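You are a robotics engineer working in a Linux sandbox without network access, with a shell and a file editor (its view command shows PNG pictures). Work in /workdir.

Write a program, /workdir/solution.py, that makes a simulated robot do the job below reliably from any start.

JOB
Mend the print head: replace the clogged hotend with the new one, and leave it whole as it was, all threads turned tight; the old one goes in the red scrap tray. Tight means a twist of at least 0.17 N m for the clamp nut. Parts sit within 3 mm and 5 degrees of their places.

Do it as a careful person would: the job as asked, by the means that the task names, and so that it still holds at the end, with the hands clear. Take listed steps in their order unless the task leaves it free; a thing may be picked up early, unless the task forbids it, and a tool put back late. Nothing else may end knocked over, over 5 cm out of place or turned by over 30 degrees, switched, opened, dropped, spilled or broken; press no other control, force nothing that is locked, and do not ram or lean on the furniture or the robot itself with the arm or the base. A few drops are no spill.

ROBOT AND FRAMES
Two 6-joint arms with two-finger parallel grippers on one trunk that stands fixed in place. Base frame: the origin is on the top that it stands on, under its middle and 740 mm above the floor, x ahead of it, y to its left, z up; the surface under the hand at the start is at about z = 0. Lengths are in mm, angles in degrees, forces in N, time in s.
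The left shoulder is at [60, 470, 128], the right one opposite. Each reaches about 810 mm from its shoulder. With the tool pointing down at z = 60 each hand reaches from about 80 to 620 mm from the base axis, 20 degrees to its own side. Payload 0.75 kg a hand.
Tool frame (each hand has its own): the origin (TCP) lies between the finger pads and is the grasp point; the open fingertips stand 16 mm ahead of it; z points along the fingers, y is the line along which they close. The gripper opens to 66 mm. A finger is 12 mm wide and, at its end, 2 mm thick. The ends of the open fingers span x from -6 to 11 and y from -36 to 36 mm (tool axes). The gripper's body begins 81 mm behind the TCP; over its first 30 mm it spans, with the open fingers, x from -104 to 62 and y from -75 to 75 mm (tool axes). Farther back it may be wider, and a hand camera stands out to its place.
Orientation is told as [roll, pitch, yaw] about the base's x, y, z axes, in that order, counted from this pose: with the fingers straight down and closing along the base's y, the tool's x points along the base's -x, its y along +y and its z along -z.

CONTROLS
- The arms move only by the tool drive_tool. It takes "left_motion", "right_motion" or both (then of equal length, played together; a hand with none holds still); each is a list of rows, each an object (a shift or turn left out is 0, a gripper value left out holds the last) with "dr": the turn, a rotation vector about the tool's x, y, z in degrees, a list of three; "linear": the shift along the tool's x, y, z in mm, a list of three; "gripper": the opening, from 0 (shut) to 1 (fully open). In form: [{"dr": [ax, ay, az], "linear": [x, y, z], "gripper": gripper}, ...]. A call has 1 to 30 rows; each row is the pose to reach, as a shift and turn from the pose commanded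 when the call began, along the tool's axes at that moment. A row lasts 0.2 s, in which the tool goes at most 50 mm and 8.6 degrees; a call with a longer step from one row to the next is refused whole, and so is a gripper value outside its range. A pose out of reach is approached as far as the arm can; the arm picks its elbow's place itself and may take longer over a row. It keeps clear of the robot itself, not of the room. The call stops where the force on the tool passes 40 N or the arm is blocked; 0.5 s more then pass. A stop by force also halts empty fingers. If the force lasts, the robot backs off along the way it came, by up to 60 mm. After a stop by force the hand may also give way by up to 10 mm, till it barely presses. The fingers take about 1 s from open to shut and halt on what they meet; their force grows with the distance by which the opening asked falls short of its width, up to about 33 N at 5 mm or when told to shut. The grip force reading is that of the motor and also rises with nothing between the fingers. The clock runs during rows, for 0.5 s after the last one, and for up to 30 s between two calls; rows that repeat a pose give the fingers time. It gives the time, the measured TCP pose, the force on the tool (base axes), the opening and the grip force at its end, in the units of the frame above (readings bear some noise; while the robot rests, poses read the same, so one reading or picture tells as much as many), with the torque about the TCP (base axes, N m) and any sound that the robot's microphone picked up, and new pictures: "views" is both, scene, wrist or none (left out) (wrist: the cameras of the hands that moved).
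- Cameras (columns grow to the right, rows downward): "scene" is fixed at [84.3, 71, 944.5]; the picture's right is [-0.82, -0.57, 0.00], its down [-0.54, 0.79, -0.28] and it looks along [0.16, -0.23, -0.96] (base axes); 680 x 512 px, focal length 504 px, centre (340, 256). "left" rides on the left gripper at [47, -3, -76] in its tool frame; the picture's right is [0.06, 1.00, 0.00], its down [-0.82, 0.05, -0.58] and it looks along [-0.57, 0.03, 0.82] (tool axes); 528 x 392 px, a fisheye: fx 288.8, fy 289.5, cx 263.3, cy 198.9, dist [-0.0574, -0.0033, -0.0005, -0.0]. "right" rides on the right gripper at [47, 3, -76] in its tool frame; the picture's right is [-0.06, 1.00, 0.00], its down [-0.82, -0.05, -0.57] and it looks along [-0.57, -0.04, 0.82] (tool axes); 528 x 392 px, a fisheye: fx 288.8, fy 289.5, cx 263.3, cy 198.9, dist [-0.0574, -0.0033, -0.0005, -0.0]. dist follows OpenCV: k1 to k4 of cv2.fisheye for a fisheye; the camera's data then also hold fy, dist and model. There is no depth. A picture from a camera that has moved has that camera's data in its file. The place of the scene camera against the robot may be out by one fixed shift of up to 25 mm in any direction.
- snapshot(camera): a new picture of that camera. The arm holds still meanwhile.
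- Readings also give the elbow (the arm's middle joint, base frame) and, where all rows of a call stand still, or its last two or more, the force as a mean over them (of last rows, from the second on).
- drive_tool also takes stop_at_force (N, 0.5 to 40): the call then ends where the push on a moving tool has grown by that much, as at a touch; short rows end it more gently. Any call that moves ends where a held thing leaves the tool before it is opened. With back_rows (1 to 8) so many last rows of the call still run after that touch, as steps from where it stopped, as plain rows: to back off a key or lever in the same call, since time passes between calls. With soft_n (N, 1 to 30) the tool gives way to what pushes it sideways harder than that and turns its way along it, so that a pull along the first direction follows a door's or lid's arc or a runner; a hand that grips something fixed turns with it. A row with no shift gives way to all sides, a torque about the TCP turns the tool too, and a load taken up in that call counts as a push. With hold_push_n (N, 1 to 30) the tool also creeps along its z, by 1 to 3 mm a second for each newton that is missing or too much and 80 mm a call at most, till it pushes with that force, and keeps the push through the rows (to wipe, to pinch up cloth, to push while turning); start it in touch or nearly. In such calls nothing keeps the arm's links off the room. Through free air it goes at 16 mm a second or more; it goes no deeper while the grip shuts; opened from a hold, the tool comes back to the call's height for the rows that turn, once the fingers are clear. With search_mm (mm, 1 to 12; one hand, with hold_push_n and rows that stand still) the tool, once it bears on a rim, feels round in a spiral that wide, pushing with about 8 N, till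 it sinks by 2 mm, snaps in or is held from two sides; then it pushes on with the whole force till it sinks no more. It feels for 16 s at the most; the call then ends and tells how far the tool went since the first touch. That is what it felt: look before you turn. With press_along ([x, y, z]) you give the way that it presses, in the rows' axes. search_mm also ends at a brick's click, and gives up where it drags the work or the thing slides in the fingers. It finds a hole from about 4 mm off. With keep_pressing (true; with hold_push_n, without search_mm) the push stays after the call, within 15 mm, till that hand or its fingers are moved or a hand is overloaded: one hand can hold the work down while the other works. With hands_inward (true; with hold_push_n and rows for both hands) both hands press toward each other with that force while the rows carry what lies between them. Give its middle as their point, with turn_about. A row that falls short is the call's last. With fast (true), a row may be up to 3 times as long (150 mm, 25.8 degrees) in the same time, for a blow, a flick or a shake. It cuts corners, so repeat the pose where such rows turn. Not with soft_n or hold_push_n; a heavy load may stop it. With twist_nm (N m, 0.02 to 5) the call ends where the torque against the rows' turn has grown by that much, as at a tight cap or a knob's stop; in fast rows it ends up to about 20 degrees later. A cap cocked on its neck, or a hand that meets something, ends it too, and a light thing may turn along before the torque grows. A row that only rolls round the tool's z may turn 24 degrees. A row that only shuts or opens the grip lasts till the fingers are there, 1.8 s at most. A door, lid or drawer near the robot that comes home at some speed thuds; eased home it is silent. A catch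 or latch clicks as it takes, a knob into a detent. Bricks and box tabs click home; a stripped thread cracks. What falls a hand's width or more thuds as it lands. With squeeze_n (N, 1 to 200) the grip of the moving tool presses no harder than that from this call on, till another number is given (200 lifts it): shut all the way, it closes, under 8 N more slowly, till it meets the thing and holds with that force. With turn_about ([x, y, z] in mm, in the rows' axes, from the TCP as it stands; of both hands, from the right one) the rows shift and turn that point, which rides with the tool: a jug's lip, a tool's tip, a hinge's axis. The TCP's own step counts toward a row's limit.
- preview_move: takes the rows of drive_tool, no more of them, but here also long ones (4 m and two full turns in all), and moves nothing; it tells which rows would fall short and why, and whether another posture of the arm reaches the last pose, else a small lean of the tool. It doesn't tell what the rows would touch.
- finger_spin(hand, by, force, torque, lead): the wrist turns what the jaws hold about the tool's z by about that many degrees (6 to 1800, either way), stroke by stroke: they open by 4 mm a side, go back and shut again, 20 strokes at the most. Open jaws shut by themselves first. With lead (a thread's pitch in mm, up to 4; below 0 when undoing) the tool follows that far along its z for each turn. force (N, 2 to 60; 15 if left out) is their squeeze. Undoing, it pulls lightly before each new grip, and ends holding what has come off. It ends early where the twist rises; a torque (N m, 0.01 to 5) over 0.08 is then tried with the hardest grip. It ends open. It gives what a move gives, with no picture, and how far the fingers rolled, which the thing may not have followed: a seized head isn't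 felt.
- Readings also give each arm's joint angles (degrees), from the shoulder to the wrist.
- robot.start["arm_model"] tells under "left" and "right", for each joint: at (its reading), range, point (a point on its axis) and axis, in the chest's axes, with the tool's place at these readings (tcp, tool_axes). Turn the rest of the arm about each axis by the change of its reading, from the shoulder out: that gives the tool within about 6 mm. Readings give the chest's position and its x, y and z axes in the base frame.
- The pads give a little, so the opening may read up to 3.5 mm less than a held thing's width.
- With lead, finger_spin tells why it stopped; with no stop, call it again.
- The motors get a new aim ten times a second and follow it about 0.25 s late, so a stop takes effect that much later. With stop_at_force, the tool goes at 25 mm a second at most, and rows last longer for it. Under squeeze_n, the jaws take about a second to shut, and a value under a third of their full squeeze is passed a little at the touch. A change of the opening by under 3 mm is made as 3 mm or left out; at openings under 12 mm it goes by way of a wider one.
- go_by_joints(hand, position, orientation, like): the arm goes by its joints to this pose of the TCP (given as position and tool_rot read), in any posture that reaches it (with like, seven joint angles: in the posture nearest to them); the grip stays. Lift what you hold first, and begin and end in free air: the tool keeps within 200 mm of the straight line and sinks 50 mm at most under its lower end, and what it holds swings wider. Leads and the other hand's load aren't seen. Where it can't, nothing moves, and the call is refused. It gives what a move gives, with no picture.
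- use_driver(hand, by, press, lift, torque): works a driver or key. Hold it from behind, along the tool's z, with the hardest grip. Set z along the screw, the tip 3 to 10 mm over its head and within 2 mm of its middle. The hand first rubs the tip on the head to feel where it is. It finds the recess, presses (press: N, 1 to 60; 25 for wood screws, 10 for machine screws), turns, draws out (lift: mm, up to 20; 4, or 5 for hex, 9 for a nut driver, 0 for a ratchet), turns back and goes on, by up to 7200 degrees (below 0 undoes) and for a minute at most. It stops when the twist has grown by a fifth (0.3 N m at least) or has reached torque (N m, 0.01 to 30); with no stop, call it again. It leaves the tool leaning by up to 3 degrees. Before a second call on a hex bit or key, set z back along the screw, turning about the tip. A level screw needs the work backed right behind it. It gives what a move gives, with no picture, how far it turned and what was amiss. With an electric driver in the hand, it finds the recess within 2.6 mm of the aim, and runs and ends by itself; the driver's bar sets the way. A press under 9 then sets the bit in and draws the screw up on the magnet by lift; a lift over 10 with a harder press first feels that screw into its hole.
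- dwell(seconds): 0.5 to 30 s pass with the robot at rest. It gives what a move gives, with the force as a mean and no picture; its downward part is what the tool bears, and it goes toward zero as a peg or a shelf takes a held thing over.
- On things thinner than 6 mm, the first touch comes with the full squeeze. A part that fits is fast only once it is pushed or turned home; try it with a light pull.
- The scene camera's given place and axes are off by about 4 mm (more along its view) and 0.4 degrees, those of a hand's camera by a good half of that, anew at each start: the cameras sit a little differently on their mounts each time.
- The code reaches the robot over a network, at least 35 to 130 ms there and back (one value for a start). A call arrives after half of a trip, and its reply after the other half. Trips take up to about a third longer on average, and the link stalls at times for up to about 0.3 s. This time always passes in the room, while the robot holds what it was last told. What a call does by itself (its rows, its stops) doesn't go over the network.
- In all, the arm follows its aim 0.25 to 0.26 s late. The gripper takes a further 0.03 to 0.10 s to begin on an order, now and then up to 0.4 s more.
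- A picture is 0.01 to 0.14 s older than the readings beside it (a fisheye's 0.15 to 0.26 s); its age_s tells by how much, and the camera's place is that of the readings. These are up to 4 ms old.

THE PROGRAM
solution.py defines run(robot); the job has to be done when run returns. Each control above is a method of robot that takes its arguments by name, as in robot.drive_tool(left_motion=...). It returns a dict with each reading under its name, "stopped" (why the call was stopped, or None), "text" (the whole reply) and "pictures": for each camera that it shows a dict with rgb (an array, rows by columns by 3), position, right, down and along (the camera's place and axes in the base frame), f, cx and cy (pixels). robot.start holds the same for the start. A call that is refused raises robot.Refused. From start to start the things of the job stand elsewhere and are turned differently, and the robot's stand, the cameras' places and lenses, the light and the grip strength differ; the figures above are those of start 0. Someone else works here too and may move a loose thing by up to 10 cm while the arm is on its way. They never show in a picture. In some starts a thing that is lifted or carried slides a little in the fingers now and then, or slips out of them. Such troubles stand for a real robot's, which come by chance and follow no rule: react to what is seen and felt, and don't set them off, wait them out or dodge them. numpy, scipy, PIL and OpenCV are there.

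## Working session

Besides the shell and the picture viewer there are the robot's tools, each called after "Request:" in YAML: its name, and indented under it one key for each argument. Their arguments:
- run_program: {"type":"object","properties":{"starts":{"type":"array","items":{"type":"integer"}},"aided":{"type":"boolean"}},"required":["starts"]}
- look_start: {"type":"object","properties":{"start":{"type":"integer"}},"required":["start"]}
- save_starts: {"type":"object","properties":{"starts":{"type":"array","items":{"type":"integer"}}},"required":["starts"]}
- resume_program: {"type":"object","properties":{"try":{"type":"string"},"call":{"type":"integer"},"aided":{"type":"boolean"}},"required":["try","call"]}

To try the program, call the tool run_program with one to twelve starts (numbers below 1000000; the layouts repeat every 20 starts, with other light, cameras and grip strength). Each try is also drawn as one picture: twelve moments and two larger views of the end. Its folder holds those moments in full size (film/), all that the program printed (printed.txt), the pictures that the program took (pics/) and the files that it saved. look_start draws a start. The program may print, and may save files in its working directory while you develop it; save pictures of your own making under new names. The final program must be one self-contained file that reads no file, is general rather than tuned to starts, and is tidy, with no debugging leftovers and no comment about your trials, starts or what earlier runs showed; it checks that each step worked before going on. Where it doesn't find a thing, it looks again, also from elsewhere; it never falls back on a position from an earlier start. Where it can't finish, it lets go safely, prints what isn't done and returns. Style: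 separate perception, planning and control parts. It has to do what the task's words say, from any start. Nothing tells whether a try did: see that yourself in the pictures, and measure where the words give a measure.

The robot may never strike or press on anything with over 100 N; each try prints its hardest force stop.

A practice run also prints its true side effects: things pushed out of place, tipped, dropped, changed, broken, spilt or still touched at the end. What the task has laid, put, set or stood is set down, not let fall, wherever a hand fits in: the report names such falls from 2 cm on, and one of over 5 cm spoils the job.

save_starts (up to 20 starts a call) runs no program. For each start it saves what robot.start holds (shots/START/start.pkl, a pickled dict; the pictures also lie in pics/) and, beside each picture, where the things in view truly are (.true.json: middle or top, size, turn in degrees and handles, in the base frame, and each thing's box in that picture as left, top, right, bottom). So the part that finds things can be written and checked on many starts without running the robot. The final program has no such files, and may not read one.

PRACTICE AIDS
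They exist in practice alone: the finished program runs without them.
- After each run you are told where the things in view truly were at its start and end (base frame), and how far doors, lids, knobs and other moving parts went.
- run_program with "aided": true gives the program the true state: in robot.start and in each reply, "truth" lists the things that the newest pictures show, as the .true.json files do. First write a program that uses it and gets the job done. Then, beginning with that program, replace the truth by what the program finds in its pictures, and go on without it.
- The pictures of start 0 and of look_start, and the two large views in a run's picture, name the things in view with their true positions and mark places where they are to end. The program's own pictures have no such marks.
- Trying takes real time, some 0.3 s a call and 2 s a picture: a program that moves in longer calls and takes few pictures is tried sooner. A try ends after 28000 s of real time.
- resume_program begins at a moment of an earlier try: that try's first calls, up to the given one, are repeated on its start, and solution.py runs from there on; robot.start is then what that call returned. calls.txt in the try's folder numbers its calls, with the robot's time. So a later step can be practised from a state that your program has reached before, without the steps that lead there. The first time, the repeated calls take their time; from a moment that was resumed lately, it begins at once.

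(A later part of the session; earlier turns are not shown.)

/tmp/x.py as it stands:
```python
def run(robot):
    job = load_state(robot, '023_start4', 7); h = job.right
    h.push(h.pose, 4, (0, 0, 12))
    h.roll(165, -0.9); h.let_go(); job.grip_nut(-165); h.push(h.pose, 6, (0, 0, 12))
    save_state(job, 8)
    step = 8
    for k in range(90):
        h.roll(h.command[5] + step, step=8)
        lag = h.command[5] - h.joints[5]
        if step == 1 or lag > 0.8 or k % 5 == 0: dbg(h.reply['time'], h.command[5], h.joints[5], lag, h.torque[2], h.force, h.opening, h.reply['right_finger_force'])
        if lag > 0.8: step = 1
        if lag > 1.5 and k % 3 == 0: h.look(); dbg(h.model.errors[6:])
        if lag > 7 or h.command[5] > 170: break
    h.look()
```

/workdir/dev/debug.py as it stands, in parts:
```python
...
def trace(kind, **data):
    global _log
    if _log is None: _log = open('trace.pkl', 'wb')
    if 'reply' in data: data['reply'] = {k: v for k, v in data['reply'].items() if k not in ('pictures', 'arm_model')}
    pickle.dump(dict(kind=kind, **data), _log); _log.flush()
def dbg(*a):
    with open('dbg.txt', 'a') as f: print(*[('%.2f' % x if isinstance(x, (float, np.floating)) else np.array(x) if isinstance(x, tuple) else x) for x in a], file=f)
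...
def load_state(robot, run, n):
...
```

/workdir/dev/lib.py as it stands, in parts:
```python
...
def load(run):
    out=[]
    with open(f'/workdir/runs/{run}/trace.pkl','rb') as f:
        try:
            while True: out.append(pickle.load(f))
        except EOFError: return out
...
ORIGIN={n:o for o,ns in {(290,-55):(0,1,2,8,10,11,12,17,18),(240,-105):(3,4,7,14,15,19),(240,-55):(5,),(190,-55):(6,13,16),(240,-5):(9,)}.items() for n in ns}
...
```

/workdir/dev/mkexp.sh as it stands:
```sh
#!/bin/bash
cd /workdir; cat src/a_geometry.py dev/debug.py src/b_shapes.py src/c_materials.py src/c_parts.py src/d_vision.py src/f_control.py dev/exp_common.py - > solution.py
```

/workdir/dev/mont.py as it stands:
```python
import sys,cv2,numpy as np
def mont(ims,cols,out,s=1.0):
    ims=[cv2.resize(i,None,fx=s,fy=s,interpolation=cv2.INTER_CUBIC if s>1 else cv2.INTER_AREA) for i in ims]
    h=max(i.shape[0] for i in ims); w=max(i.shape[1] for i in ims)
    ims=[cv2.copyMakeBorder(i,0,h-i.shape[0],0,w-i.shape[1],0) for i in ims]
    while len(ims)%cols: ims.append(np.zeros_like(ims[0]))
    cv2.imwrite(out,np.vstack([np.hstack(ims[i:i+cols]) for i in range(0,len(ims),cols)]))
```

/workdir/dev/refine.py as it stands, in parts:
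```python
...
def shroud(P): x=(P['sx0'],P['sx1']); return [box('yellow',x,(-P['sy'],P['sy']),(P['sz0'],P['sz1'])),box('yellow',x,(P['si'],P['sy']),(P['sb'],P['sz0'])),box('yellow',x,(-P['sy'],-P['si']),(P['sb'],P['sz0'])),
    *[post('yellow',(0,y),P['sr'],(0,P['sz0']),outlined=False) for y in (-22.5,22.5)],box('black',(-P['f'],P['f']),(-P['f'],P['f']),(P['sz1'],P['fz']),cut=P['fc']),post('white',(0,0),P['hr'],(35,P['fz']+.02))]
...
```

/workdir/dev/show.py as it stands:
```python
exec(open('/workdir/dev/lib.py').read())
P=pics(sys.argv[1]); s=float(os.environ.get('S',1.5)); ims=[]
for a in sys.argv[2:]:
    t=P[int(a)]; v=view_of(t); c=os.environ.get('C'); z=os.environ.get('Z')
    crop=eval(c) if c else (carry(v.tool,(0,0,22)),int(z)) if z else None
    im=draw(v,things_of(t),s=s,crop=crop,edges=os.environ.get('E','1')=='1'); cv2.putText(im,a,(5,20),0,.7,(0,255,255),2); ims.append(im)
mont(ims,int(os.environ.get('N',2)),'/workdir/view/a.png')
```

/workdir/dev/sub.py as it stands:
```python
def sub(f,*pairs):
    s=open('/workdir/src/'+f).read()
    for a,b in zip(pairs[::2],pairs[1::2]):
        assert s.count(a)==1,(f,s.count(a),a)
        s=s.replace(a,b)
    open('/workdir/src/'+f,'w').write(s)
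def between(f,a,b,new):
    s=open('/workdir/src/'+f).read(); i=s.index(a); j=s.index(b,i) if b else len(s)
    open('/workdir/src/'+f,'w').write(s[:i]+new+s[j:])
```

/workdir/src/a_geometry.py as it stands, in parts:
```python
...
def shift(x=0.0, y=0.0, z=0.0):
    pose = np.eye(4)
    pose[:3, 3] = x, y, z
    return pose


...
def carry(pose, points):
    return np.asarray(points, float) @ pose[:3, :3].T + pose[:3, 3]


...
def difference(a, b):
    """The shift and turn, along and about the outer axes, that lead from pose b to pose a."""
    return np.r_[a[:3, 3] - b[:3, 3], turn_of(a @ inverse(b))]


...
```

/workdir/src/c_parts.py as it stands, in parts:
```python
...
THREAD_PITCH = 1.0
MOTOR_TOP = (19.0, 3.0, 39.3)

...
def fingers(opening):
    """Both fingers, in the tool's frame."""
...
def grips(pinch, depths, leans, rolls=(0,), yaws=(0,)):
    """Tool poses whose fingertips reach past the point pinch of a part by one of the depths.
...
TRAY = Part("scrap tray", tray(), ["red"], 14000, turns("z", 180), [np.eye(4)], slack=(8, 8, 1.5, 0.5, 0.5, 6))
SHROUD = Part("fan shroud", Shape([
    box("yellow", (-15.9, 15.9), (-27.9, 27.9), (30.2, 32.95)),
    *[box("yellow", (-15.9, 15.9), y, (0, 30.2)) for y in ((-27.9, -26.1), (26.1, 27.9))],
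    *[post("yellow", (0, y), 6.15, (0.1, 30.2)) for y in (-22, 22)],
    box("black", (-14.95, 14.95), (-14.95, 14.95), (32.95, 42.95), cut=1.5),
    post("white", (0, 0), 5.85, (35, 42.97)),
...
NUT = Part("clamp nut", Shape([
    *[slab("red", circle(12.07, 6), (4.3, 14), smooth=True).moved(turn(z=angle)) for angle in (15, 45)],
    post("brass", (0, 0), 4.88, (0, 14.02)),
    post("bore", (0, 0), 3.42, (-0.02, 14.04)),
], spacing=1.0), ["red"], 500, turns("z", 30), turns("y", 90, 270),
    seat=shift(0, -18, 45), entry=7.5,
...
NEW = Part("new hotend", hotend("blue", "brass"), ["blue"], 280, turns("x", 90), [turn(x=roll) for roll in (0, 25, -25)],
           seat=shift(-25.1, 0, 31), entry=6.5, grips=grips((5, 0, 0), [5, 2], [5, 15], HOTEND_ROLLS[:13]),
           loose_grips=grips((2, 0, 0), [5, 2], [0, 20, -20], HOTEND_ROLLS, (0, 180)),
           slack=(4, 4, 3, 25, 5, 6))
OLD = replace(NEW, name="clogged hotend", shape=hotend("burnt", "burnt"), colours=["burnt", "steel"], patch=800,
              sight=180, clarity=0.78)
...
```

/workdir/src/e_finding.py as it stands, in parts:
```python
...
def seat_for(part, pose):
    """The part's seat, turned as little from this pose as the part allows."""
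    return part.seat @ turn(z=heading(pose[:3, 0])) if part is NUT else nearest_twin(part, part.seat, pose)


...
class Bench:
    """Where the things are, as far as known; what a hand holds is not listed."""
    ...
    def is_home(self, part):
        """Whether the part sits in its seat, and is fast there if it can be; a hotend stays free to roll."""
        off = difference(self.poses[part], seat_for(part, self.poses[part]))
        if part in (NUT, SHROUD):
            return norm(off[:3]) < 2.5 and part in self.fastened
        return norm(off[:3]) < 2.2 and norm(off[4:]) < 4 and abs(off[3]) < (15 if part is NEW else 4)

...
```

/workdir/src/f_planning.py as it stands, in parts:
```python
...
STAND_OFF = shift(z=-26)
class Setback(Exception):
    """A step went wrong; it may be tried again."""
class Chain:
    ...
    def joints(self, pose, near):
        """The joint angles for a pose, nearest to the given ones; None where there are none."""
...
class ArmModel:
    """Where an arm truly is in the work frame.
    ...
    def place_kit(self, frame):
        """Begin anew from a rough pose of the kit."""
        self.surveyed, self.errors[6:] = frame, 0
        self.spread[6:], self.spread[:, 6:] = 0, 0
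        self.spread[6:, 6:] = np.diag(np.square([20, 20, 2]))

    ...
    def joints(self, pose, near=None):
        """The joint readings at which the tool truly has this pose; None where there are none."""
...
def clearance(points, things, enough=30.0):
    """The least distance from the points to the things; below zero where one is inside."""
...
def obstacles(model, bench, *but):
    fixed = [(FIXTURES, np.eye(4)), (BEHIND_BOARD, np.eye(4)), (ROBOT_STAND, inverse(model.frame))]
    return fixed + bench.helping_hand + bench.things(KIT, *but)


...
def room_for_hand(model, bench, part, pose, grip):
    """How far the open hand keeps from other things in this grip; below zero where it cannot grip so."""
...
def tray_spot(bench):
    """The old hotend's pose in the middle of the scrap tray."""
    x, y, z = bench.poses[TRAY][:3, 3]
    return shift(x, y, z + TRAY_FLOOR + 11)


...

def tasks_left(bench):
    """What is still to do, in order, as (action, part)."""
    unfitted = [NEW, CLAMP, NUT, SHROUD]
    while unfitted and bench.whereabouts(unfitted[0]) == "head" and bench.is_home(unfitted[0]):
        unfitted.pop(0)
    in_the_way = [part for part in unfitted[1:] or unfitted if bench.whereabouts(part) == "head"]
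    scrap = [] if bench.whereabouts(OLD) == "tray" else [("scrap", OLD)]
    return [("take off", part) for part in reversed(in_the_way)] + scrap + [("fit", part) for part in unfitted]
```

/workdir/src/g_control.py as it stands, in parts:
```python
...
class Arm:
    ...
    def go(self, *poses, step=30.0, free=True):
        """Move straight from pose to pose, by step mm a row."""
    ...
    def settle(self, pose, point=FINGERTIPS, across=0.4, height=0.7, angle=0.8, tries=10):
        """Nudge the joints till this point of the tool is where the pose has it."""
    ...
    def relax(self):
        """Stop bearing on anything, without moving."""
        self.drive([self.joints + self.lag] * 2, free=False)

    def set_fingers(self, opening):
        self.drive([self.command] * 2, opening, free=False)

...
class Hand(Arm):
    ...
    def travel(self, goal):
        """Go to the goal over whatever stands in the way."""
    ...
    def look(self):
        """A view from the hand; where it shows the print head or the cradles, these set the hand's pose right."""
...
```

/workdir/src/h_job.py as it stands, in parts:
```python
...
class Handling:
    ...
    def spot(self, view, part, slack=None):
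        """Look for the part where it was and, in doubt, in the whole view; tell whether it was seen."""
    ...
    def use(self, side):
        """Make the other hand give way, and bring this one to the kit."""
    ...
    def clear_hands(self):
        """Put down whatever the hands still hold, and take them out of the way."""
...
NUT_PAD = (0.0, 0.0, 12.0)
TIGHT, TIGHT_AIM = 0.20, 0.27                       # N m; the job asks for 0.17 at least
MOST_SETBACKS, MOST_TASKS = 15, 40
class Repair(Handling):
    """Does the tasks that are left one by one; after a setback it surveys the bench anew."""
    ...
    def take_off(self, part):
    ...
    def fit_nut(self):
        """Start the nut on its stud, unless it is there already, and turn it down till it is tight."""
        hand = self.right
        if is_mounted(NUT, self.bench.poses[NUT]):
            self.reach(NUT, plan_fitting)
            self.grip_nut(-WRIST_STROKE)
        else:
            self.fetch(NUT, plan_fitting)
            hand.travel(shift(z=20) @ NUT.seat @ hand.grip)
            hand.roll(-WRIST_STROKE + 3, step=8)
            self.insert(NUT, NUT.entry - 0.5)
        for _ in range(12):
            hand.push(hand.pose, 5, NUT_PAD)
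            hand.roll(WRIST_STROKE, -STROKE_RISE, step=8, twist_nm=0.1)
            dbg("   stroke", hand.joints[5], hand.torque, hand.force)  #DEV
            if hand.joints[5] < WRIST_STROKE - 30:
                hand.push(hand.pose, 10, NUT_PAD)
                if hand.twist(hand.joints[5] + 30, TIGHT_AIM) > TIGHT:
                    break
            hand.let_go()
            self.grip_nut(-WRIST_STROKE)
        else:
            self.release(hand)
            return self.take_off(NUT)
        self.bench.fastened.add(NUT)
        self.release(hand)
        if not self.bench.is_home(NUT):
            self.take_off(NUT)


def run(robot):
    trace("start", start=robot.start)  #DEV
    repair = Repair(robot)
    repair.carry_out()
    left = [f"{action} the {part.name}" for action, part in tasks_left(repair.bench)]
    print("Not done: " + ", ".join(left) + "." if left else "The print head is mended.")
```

```bash
cd /workdir && python3 - <<'EOF'
exec(open('/workdir/dev/lib.py').read())
import glob
for d in sorted(glob.glob('/workdir/runs/0[012]*')):
    try: T=load(os.path.basename(d))
    except Exception: continue
    for nm in ('clogged hotend','new hotend'):
        out=[];last=None
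        for t in T:
            tr=t.get('truth') or (t.get('reply') or {}).get('truth') or []
            if t['kind']=='drive': now=t['reply']['time']
            for x in tr:
                if x['name']==nm and abs(x['centre'][2]-31)<1.5:
                    k=x.get('tilt')
                    if k!=last: out.append(f"t{now:.0f}:{k}"); last=k
                    end=now
        if out: print(os.path.basename(d),nm,' '.join(out),'end',end)
EOF
E=0 S=4 N=4 C="((-45,0,31),55)" python3 dev/show.py 031_start298 63 74 80 83 ; cp view/a.png view/b.png;  E=0 S=4 N=4 C="((-45,0,31),55)" python3 dev/show.py 031_start231 59 70 74 77; python3 -c "
import cv2,numpy as np
a,b=cv2.imread('view/a.png'),cv2.imread('view/b.png'); cv2.imwrite('view/a.png',np.vstack([b,a]))"
```

```text
006_start6 clogged hotend t4:0 t75:2 t76:3 t77:4 t84:5 end 87.4
007_start1 clogged hotend t3:0 end 52.8
007_start6 clogged hotend t4:0 end 48.8
008_start0 clogged hotend t3:0 t30:2 t31:3 t49:5 end 54.8
009_start0 clogged hotend t3:0 end 25.7
010_start0 clogged hotend t3:0 t28:1 t32:2 t33:3 t34:4 t36:5 t60:6 t87:7 end 96.8
010_start6 clogged hotend t4:0 t35:1 t38:2 t40:3 t41:4 t42:5 t69:6 end 89.4
011_start0 clogged hotend t2:0 t15:2 t17:8 t31:9 end 53.5
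012_start0 clogged hotend t2:0 t15:6 t32:7 t54:8 t58:9 end 143.1
013_start0 clogged hotend t282:9 end 281.6
014_start0 clogged hotend t282:9 end 281.6
015_start0 clogged hotend t282:9 t299:8 t301:9 t353:10 t355:9 end 359.6
016_start0 clogged hotend t361:9 end 539.0
017_start0 clogged hotend t361:9 end 472.1
018_start4 clogged hotend t4:0 end 6.4
019_start4 clogged hotend t4:0 t40:4 t45:5 end 48.1
020_start4 clogged hotend t4:0 t42:4 t47:5 t72:6 t146:7 t180:8 t210:9 end 323.7
021_start4 clogged hotend t4:0 t43:4 t47:5 t71:6 t137:7 t139:6 t141:7 t151:8 t168:9 t332:7 end 331.6
022_start4 clogged hotend t305:9 t329:5 end 329.2
023_start4 new hotend t379:3 t380:2 t430:3 t430:4 t432:6 t481:14 t481:10 t482:9 t506:10 t511:9 t549:10 t555:9 end 585.8
024_start4 new hotend t587:9 t608:10 end 636.0
025_start4 new hotend t587:9 end 702.1
026_start0 clogged hotend t4:0 t45:4 t49:5 t73:6 t137:7 t178:8 t209:9 t326:10 t339:1 end 339.4
026_start0 new hotend t434:90 t454:92 t493:93 t495:97 t496:99 t603:100 t606:99 t621:100 t626:101 t630:99 t648:100 t652:99 t670:100 t674:99 t696:101 t697:100 t699:99 end 786.2
026_start6 clogged hotend t4:0 t43:4 t51:5 t108:6 t133:7 t191:8 t220:9 t252:10 t254:9 t288:0 t325:1 t326:9 t376:1 end 376.3
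026_start6 new hotend t419:4 t422:9 t482:1 end 642.0
```

View /workdir/view/a.png

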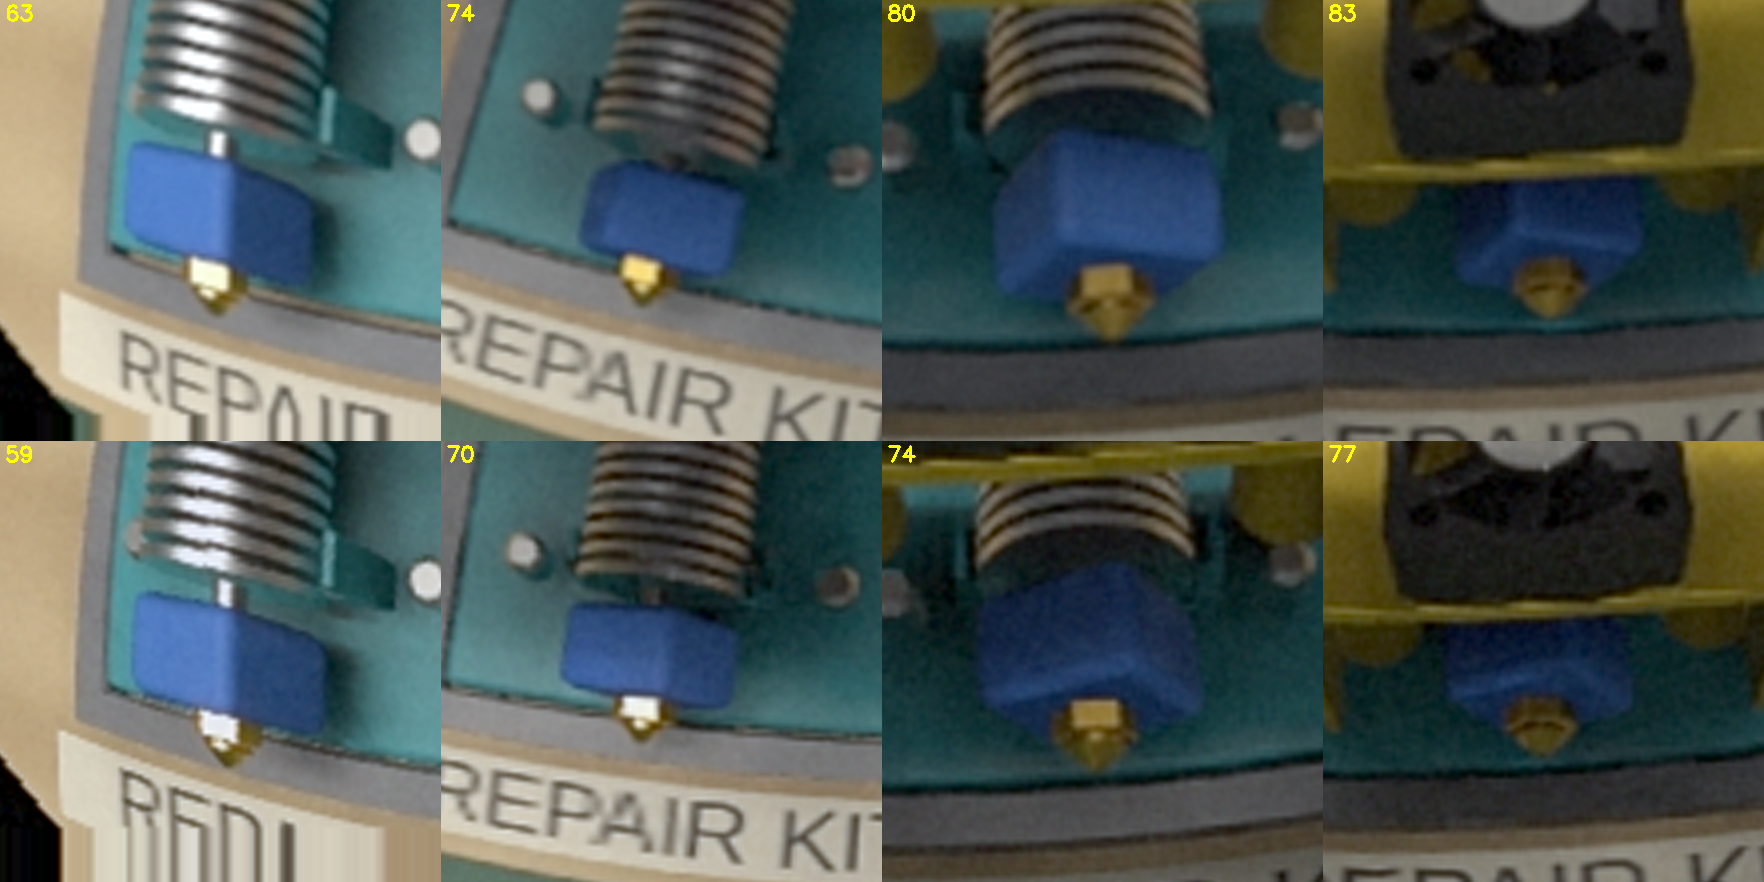

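```bash
cd /workdir && cat src/a_geometry.py | sed -n 1,102p; sed -n 1,25p dev/t_plan.py
```

```text
"""Replace a print head's clogged hotend.

The right hand takes off shroud, nut and clamp, lays the old hotend in the scrap tray, and builds the
head up again round the new one. The left hand holds the carriage down while the shroud is pulled and
fetches what the right cannot reach. Every pose comes from fitting the things' shapes to the pictures.
"""

from contextlib import suppress
from dataclasses import dataclass, replace
from functools import lru_cache
from itertools import islice, product

import cv2
import numpy as np
from scipy.ndimage import binary_opening, gaussian_filter1d
from scipy.spatial.transform import Rotation

# =============================================================================
# Geometry: poses are 4 x 4 matrices, lengths in mm, angles in degrees
# =============================================================================

FINGERS_DOWN = np.diag([-1.0, 1.0, -1.0, 1.0])


def shift(x=0.0, y=0.0, z=0.0):
    pose = np.eye(4)
    pose[:3, 3] = x, y, z
    return pose


def turn(x=0.0, y=0.0, z=0.0):
    """The pose that turns by this rotation vector."""
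    pose = np.eye(4)
    pose[:3, :3] = cv2.Rodrigues(np.radians([x, y, z]).astype(float))[0]
    return pose


def inverse(pose):
    back = np.eye(4)
    back[:3, :3] = pose[:3, :3].T
    back[:3, 3] = -pose[:3, :3].T @ pose[:3, 3]
    return back


def carry(pose, points):
    return np.asarray(points, float) @ pose[:3, :3].T + pose[:3, 3]


def turn_of(pose):
    return Rotation.from_matrix(pose[:3, :3]).as_rotvec(degrees=True)


def to_vector(pose):
    return np.r_[pose[:3, 3], turn_of(pose)]


def to_pose(vector):
    return shift(*vector[:3]) @ turn(*vector[3:])


def norm(vector):
    return np.linalg.norm(vector, axis=-1)


def unit(vector):
    vector = np.asarray(vector, float)
    return vector / np.maximum(norm(vector), 1e-12)[..., None]


def wrap(angle, period=360.0):
    return (angle + period / 2) % period - period / 2


def heading(vector):
    return np.degrees(np.arctan2(vector[1], vector[0]))


def angle_between(a, b):
    return np.degrees(np.arccos(np.clip(unit(a) @ unit(b), -1, 1)))


def gap(a, b):
    """Distance and angle between two poses."""
    between = to_vector(inverse(a) @ b)
    return norm(between[:3]), norm(between[3:])


def difference(a, b):
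    """The shift and turn, along and about the outer axes, that lead from pose b to pose a."""
    return np.r_[a[:3, 3] - b[:3, 3], turn_of(a @ inverse(b))]


def at_level(pose, z):
    return shift(z=z - pose[2, 3]) @ pose


def tilt_of(pose):
    return angle_between(pose[:3, 2], (0, 0, 1))


def within(points, x, y):
    return (points[..., 0] > x[0]) & (points[..., 0] < x[1]) & (points[..., 1] > y[0]) & (points[..., 1] < y[1])
# t_plan.py mode count seed : planner on random placements.  mode: new | moved | fallen
exec(open('/workdir/dev/lib.py').read())
mode,count,seed=sys.argv[1],int(sys.argv[2]),int(sys.argv[3])
def truth(n):
    for t in json.load(open(_g.glob(f'shots/{n}/**/*scene.true.json',recursive=True)[0]))['things']:
        if 'new' in t['name']: return t
if not os.path.exists('dev/newposes.pkl'):
    out={}
    for n in range(20):
        st=pickle.load(open(f'shots/{n}/start.pkl','rb')); p=st['pictures']['scene']; v=View(p,colour_balance(p['rgb'])); f=search(v,KIT,[]); v.pose=inverse(f.pose)@v.pose
        out[n]=search(v,NEW,Bench().things()).pose
    pickle.dump(out,open('dev/newposes.pkl','wb'))
NP=pickle.load(open('dev/newposes.pkl','rb')); cache={}
def setup(n):
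    st=pickle.load(open(f'shots/{n}/start.pkl','rb')); M={s:ArmModel(st,s) for s in ('right','left')}
    for m in M.values(): m.place_kit(shift(*ORIGIN[n]))
    B=Bench(); B.poses[NEW]=NP[n]; B.poses[TRAY]=shift(-10,-190,9.3)
    for part in (SHROUD,NUT,CLAMP):
        if (ORIGIN[n],part) not in cache: cache[ORIGIN[n],part]=plan_unmounting(M,B,part).target
        B.poses[part]=cache[ORIGIN[n],part]
    B.poses[OLD]=tray_spot(B)
    return M,B
def case(i):
    rng=np.random.default_rng([seed,i]); n=i%20; M,B=setup(n)
    order=[NEW,CLAMP,NUT,SHROUD]; k=0 if mode=='new' else rng.integers(4); part=order[k]
```

```bash
cd /workdir && cat > dev/t_sq.py <<'EOF'
exec(open('/workdir/dev/lib.py').read())
for n in (0,3,5,6,9):
    st=pickle.load(open(f'shots/{n}/start.pkl','rb')); M={s:ArmModel(st,s) for s in ('right','left')}
    for m in M.values(): m.place_kit(shift(*ORIGIN[n]))
    B=Bench(); B.poses[NEW]=NEW.seat; B.poses[TRAY]=shift(-10,-190,9.3); B.poses[OLD]=tray_spot(B)
    for lean in (25,30,35,40,45):
        out=[]
        for roll in (-25,-15,-10,0,10,15,25):
            g=grips((-25.5,0,0),[4],[lean],[roll])[0]; tool=NEW.seat@g
            out.append('%d: %.1f/%.1f'%(roll,room_for_hand(M['right'],B,NEW,NEW.seat,g),clearance(carry(tool,fingers(14).skin),obstacles(M['right'],B,NEW))))
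        print(ORIGIN[n],lean,' '.join(out),M['right'].joints(NEW.seat@grips((-25.5,0,0),[4],[lean])[0]).round())
EOF
python3 dev/t_sq.py
```

```text
(290, -55) 25 -25: -0.7/-0.5 -15: -0.7/0.4 -10: 0.4/1.0 0: 2.4/1.3 10: 0.4/1.0 15: -0.7/0.4 25: -0.7/-0.5 [ 77.  23.  99. -30.  56.  94.]
(290, -55) 30 -25: 0.2/0.2 -15: 0.2/0.9 -10: 0.2/1.9 0: 2.4/3.3 10: 0.2/1.9 15: 0.2/0.9 25: 0.2/0.2 [ 80.  23. 101. -36.  56. 100.]
(290, -55) 35 -25: 1.1/1.1 -15: 1.1/1.1 -10: 1.1/1.6 0: 2.4/3.9 10: 1.1/1.6 15: 1.1/1.1 25: 1.1/1.1 [ 82.  24. 102. -42.  57. 106.]
(290, -55) 40 -25: 1.7/2.0 -15: 2.0/2.0 -10: 2.0/2.0 0: 2.4/3.7 10: 2.0/2.0 15: 2.0/2.0 25: 1.7/2.0 [ 84.  24. 103. -48.  59. 112.]
(290, -55) 45 -25: 1.5/3.0 -15: 3.0/3.0 -10: 3.0/3.0 0: 3.0/3.6 10: 3.0/3.0 15: 3.0/3.0 25: 1.5/3.0 [ 86.  26. 104. -54.  61. 118.]
(240, -105) 25 -25: -0.7/-0.5 -15: -0.7/0.4 -10: 0.4/1.0 0: 2.4/1.3 10: 0.4/1.0 15: -0.7/0.4 25: -0.7/-0.5 [ 83.  14. 114. -31.  54. 102.]
(240, -105) 30 -25: 0.2/0.2 -15: 0.2/0.9 -10: 0.2/1.9 0: 2.4/3.3 10: 0.2/1.9 15: 0.2/0.9 25: 0.2/0.2 [ 86.  14. 114. -37.  55. 109.]
(240, -105) 35 -25: 1.1/1.1 -15: 1.1/1.1 -10: 1.1/1.6 0: 2.4/3.9 10: 1.1/1.6 15: 1.1/1.1 25: 1.1/1.1 [ 88.  15. 115. -43.  57. 115.]
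(240, -105) 40 -25: 1.7/2.0 -15: 2.0/2.0 -10: 2.0/2.0 0: 2.4/3.7 10: 2.0/2.0 15: 2.0/2.0 25: 1.7/2.0 [ 91.  17. 116. -48.  59. 121.]
(240, -105) 45 -25: -18.4/3.0 -15: 2.1/3.0 -10: 3.0/3.0 0: 3.0/3.6 10: 3.0/3.0 15: 3.0/3.0 25: 1.5/3.0 [ 93.  19. 116. -53.  62. 126.]
(240, -55) 25 -25: -0.7/-0.5 -15: -0.7/0.4 -10: 0.4/1.0 0: 2.4/1.3 10: 0.4/1.0 15: -0.7/0.4 25: -0.7/-0.5 [ 84.  21. 101. -30.  58. 100.]
(240, -55) 30 -25: 0.2/0.2 -15: 0.2/0.9 -10: 0.2/1.9 0: 2.4/3.3 10: 0.2/1.9 15: 0.2/0.9 25: 0.2/0.2 [ 86.  22. 102. -35.  59. 106.]
(240, -55) 35 -25: 1.1/1.1 -15: 1.1/1.1 -10: 1.1/1.6 0: 2.4/3.9 10: 1.1/1.6 15: 1.1/1.1 25: 1.1/1.1 [ 89.  23. 103. -41.  61. 111.]
(240, -55) 40 -25: 1.7/2.0 -15: 2.0/2.0 -10: 2.0/2.0 0: 2.4/3.7 10: 2.0/2.0 15: 2.0/2.0 25: 1.7/2.0 [ 91.  24. 103. -46.  63. 116.]
(240, -55) 45 -25: -9.2/3.0 -15: -9.6/3.0 -10: -9.8/3.0 0: 1.5/3.6 10: 3.0/3.0 15: 3.0/3.0 25: 1.5/3.0 [ 92.  26. 104. -51.  65. 121.]
(190, -55) 25 -25: -0.7/-0.5 -15: -0.7/0.4 -10: 0.4/1.0 0: 2.4/1.3 10: 0.4/1.0 15: -0.7/0.4 25: -0.7/-0.5 [ 91.  21. 102. -29.  61. 106.]
(190, -55) 30 -25: -7.6/0.2 -15: -1.5/0.9 -10: 0.2/1.9 0: 2.4/3.3 10: 0.2/1.9 15: 0.2/0.9 25: 0.2/0.2 [ 93.  22. 102. -34.  62. 111.]
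(190, -55) 35 -25: -12.5/1.1 -15: -14.5/1.1 -10: -8.7/1.6 0: -0.5/3.9 10: 1.1/1.6 15: 1.1/1.1 25: 1.1/1.1 [ 95.  23. 102. -39.  64. 116.]
(190, -55) 40 -25: -19.2/2.0 -15: -19.1/2.0 -10: -21.0/2.0 0: -5.0/3.7 10: 2.0/2.0 15: 2.0/2.0 25: 1.7/2.0 [ 97.  25. 102. -44.  67. 120.]
(190, -55) 45 -25: -22.6/3.0 -15: -20.2/3.0 -10: -21.8/3.0 0: -4.8/3.6 10: 3.0/3.0 15: 3.0/3.0 25: 1.5/3.0 [ 99.  26. 102. -48.  69. 125.]
(240, -5) 25 -25: -0.7/-0.5 -15: -0.7/0.4 -10: 0.4/1.0 0: 2.4/1.3 10: 0.4/1.0 15: -0.7/0.4 25: -0.7/-0.5 [ 85.  30.  87. -28.  64.  97.]
(240, -5) 30 -25: 0.2/0.2 -15: 0.2/0.9 -10: 0.2/1.9 0: 2.4/3.3 10: 0.2/1.9 15: 0.2/0.9 25: 0.2/0.2 [ 87.  30.  88. -34.  64. 102.]
(240, -5) 35 -25: 1.1/1.1 -15: 1.1/1.1 -10: 1.1/1.6 0: 2.4/3.9 10: 1.1/1.6 15: 1.1/1.1 25: 1.1/1.1 [ 89.  31.  89. -39.  65. 107.]
(240, -5) 40 -25: 1.7/2.0 -15: 2.0/2.0 -10: 2.0/2.0 0: 2.4/3.7 10: 2.0/2.0 15: 2.0/2.0 25: 1.7/2.0 [ 91.  32.  89. -44.  67. 112.]
(240, -5) 45 -25: 1.5/3.0 -15: -5.6/3.0 -10: -7.9/3.0 0: -8.6/3.6 10: -7.7/3.0 15: 0.7/3.0 25: 1.5/3.0 [ 92.  33.  90. -49.  69. 116.]
```

```bash
cd /workdir && tail -2 runs/031_start253/calls.txt runs/031_start298/calls.txt runs/031_start231/calls.txt 2>/dev/null || for s in 253 298 231; do tail -n 2 runs/031_start$s/calls.txt | cut -c1-100; done; cat > /tmp/e.py <<'EOF'
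exec(open('/workdir/dev/sub.py').read())
sub('h_job.py', '''        if not self.bench.is_home(NUT):
            self.take_off(NUT)
''', '''        if not self.bench.is_home(NUT):
            self.take_off(NUT)

    def square_up(self, part):
        """The clamp leaves the hotend free to roll: pinch its block, under the shroud's edge, and roll it square."""
        hand = self.use("right")
        hand.set_fingers(BLOCK_WIDTH + 11)
        hand.travel(block_grip(0) @ STAND_OFF)
        try:
            for _ in range(8):
                roll = self.see_roll(part)
                if abs(roll) < SQUARE:
                    break
                self.roll_block(part, roll)
        finally:
            hand.relax()
            hand.set_fingers(BLOCK_WIDTH + 11)
            hand.go(hand.pose @ STAND_OFF, step=8)
        if abs(self.see_roll(part)) < SQUARE + 1:
            self.bench.fastened.add(part)

    def see_roll(self, part):
        """By how much the seated hotend is rolled, as the right hand sees it."""
        if not self.spot(self.right.look(), part, (1.5, 1.5, 1.5, 15, 1, 1)):
            raise Setback(f"the {part.name} is not made out")
        return difference(self.bench.poses[part], seat_for(part, self.bench.poses[part]))[3]

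    def roll_block(self, part, roll):
        hand, first = self.right, np.clip(roll, -12, 12)
        hand.go(block_grip(first) @ shift(z=-14), step=8)
        hand.look()
        hand.settle(block_grip(first) @ shift(z=-13), across=0.8, height=1.5, angle=1.5)
        hand.go(block_grip(first) @ shift(z=-1), step=6)
        hand.settle(block_grip(first), across=0.6, height=1.0, tries=6)
        hand.set_fingers(BLOCK_WIDTH - 3)
        dbg("pinched", hand.opening, hand.force, self.see_roll(part), TILT(hand))  #DEV
        last = np.clip(first - self.see_roll(part), -12, 12)
        for angle in np.linspace(first, last, 4)[1:]:
            hand.go(block_grip(angle), free=False)
            dbg("rolled", angle, difference(hand.pose, block_grip(angle)), hand.opening, hand.force, TILT(hand))  #DEV
        hand.settle(block_grip(last), across=1.0, height=1.0, tries=4)
        dbg("settled", hand.opening, hand.force, self.see_roll(part), TILT(hand))  #DEV
        hand.relax()
        dbg("relaxed", hand.opening, hand.force, TILT(hand))  #DEV
        hand.set_fingers(BLOCK_WIDTH + 11)
        dbg("opened", hand.opening, hand.force, TILT(hand))  #DEV
''', '''TIGHT, TIGHT_AIM =''', '''SQUARE = 2.5                                        # degrees of roll; the job allows 5
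TIGHT, TIGHT_AIM =''')
sub('f_planning.py', '''def tasks_left(''', '''def block_grip(roll):
    """The tool's pose round the seated hotend's block, where this stands out from under the shroud."""
    return NEW.seat @ grips((-27.3, 0, 0), [7], [28], [roll])[0]


def tasks_left(''')
sub('c_parts.py', 'MOTOR_TOP =', 'BLOCK_WIDTH = 16.2\nMOTOR_TOP =')
EOF
python3 /tmp/e.py; cat >> dev/debug.py <<'EOF'
def TILT(hand): return [(x['name'][:5], x['centre'], x.get('yaw'), x.get('tilt')) for x in hand.robot.snapshot(camera='right').get('truth') or [] if x['name'] in ('new hotend', 'print head carriage')] if 'truth' in hand.reply else ''
def finished_job(robot, run):
    job = load_state(robot, run, 0)
    with open(f'/workdir/runs/{run}/trace.pkl', 'rb') as f:
        try:
            while True:
                t = pickle.load(f)
                if t['kind'] == 'state': st = t
        except EOFError: pass
    job = Repair(robot)
    job.bench.poses.update({NEW: NEW.seat, OLD: st['poses'][OLD.name], TRAY: st['poses'][TRAY.name]})
    job.bench.fastened |= {NUT, SHROUD}
    for s, h in job.hands.items():
        d, m, _ = st['hands'][s]; h.model.__dict__.update(m); h.mount, h.balance, h.calibrated, h.resting = d['mount'], d['balance'], True, True
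    return job
EOF
cat > dev/x_sq.py <<'EOF'
def run(robot):
    job = finished_job(robot, RUN)
    T = []
    with open(f'/workdir/runs/{RUN}/trace.pkl', 'rb') as f:
        try:
            while True:
                t = pickle.load(f)
                if t['kind'] == 'drive': h = job.hands[t['side']]; h.command = t['cmd']; h.lag = t['cmd'] - t['q']
        except EOFError: pass
    job.square_up(NEW)
    dbg('END', NEW in job.bench.fastened, TILT(job.right))
    job.clear_hands()
EOF
(cat dev/x_sq.py; echo "RUN='031_start253'") > /tmp/x.py; dev/build.sh /tmp/x.py
```

```text
580 752.8 s drive_tool
581 752.8 s snapshot
643 821.6 s drive_tool
644 821.7 s snapshot
614 792.3 s drive_tool
615 792.4 s snapshot
2018 solution.py
```

Request:
resume_program:
  try: "031_start253"
  call: 580
  aided: true

```text
start 253: the program ran to its end; ended at 814 s after 44 calls; force stops 0; side effects: none; picture: runs/032_start253/film.png
truly, at the start (base frame, mm): new hotend middle [122.0, 123.0, 20.0], turned 84.0 degrees; hotend clamp middle [190.0, -55.0, 38.0], turned -90.0 degrees; clamp nut middle [190.0, -73.0, 52.0], turned -90.0 degrees; fan shroud middle [159.0, -55.0, 37.0], turned -90.0 degrees; clogged hotend middle [165.0, -55.0, 31.0], turned -90.0 degrees; red scrap tray top [180.0, -245.0, 13.0], turned -90.0 degrees; print head carriage middle [197.0, -55.0, 30.0], turned -90.0 degrees; repair kit board middle [220.0, -55.0, 8.0], turned -90.0 degrees; print head leaflet middle [474.0, -186.0, 133.0], turned -85.0 degrees; red scrap tray middle [180.0, -245.0, 20.0], turned -90.0 degrees
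truly, at the end (base frame, mm): new hotend middle [164.0, -54.0, 31.0], turned -91.0 degrees; hotend clamp middle [189.0, -55.0, 38.0], turned -90.0 degrees; clamp nut middle [189.0, -73.0, 52.0], turned -6.0 degrees; fan shroud middle [158.0, -54.0, 37.0], turned -90.0 degrees; clogged hotend middle [181.0, -250.0, 24.0], turned -90.0 degrees; red scrap tray top [180.0, -245.0, 13.0], turned -90.0 degrees; yellow towel middle [275.0, 439.0, 25.0], its own corners [[305.0, 539.0, 8.0], [205.0, 458.0, 1.0], [249.0, 318.0, 3.0], [324.0, 486.0, 15.0]], 20% lying open; red scrap tray middle [180.0, -245.0, 20.0], turned -90.0 degrees; print head leaflet middle [474.0, -186.0, 133.0], turned -85.0 degrees
```

```bash
cd /workdir && grep -v merits runs/032_start253/dbg.txt | sed -E 's/ +/ /g' | cut -c1-220; S=2.5 N=3 C="((-45,0,35),120)" python3 dev/show.py - 2 3 4 5 6 7
```

```text
 look right 0 t 757.60 0.62 350.95 [-0.82 -0.8 -0.25 -0.01 0.47 -0.1 ]
 look right 1 t 760.00 0.65 368.49 [-0.4 0.67 -0.1 0.03 0.29 -0.04]
 look right 2 t 764.40 0.54 292.25 [-0.24 1.68 -0.25 0.35 0.32 0.06]
 spot new hotend 0.33 65.29 [-25.46 -0.41 30.77 11.58 -0.32 -0.28]
 look right 3 t 769.10 0.53 275.74 [-0.34 0.29 0.07 0.01 0.08 0.08]
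 settle 1 [-0.19 0.45 -1.07 -0.02 0.18 0.23]
 settle 4 [ 0.19 0.28 -0.02 -0.43 -0.23 0.01]
 look right 4 t 775.80 0.56 272.76 [ 0.18 0.08 -0.06 0.17 -0.08 0.04]
 spot new hotend 0.26 44.65 [-24.62 -1.39 30.62 10.63 -0.42 -0.4 ]
pinched 16.20 [ 1.8 -3. 0. ] 10.63 [('new h', [164.0, -56.0, 31.0], -90.0, 12), ('print', [197.0, -55.0, 30.0], -90.0, 0)]
 look right 5 t 775.80 0.55 270.19 [ 0. 0.14 0.02 0.03 -0.08 -0.04]
 spot new hotend 0.25 41.23 [-24.19 -1.51 30.34 10.55 -0.48 -0.64]
rolled 8.06 [ 0.2 -1.73 0.75 -0.2 -0.2 0.24] 16.20 [ 0.3 -2.6 -2.4] [('new h', [164.0, -57.0, 32.0], -90.0, 8), ('print', [197.0, -56.0, 30.0], -90.0, 0)]
rolled 4.55 [ 0.17 -1.98 0.79 0.27 -0.07 0.31] 16.20 [-0.3 -2.4 -2.4] [('new h', [164.0, -57.0, 32.0], -89.0, 5), ('print', [197.0, -56.0, 30.0], -90.0, 0)]
rolled 1.03 [-0.19 -0.31 1.12 0.02 0.01 -0.27] 16.20 [-0.5 -3.2 -1.4] [('new h', [164.0, -55.0, 32.0], -90.0, 1), ('print', [197.0, -55.0, 30.0], -90.0, 0)]
 settle 1 [ 0.24 -0.69 0.56 -0.02 -0. 0.17]
 look right 6 t 789.80 0.59 266.81 [ 0.17 -0.07 0.05 0.01 -0.26 -0.05]
 spot new hotend 0.24 35.98 [-23.94 -0.1 30.09 0.48 -0.71 -1.38]
settled 16.20 [ 0. -4.7 5.5] 0.48 [('new h', [164.0, -54.0, 31.0], -90.0, 1), ('print', [197.0, -55.0, 30.0], -90.0, 0)]
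relaxed 16.20 [-0.1 -3.6 2.1] [('new h', [164.0, -54.0, 31.0], -91.0, 1), ('print', [197.0, -55.0, 30.0], -90.0, 0)]
opened 27.20 [ 0. -1.2 -0.4] [('new h', [164.0, -54.0, 31.0], -91.0, 2), ('print', [197.0, -55.0, 30.0], -90.0, 0)]
 look right 7 t 797.20 0.56 265.85 [-0.02 -0. -0.02 0.07 -0.25 0.02]
 spot new hotend 0.25 63.31 [-24.17 0.14 30.87 1.21 -1.16 -1.15]
 look right 8 t 806.30 0.54 288.47 [ 0.31 -0.03 -0.37 0.21 -0.42 0.01]
 spot new hotend 0.32 67.33 [-25.01 0.23 31.33 1.63 -1.32 -0.89]
END True [('new h', [164.0, -54.0, 31.0], -91.0, 2), ('print', [197.0, -55.0, 30.0], -90.0, 0)]
```

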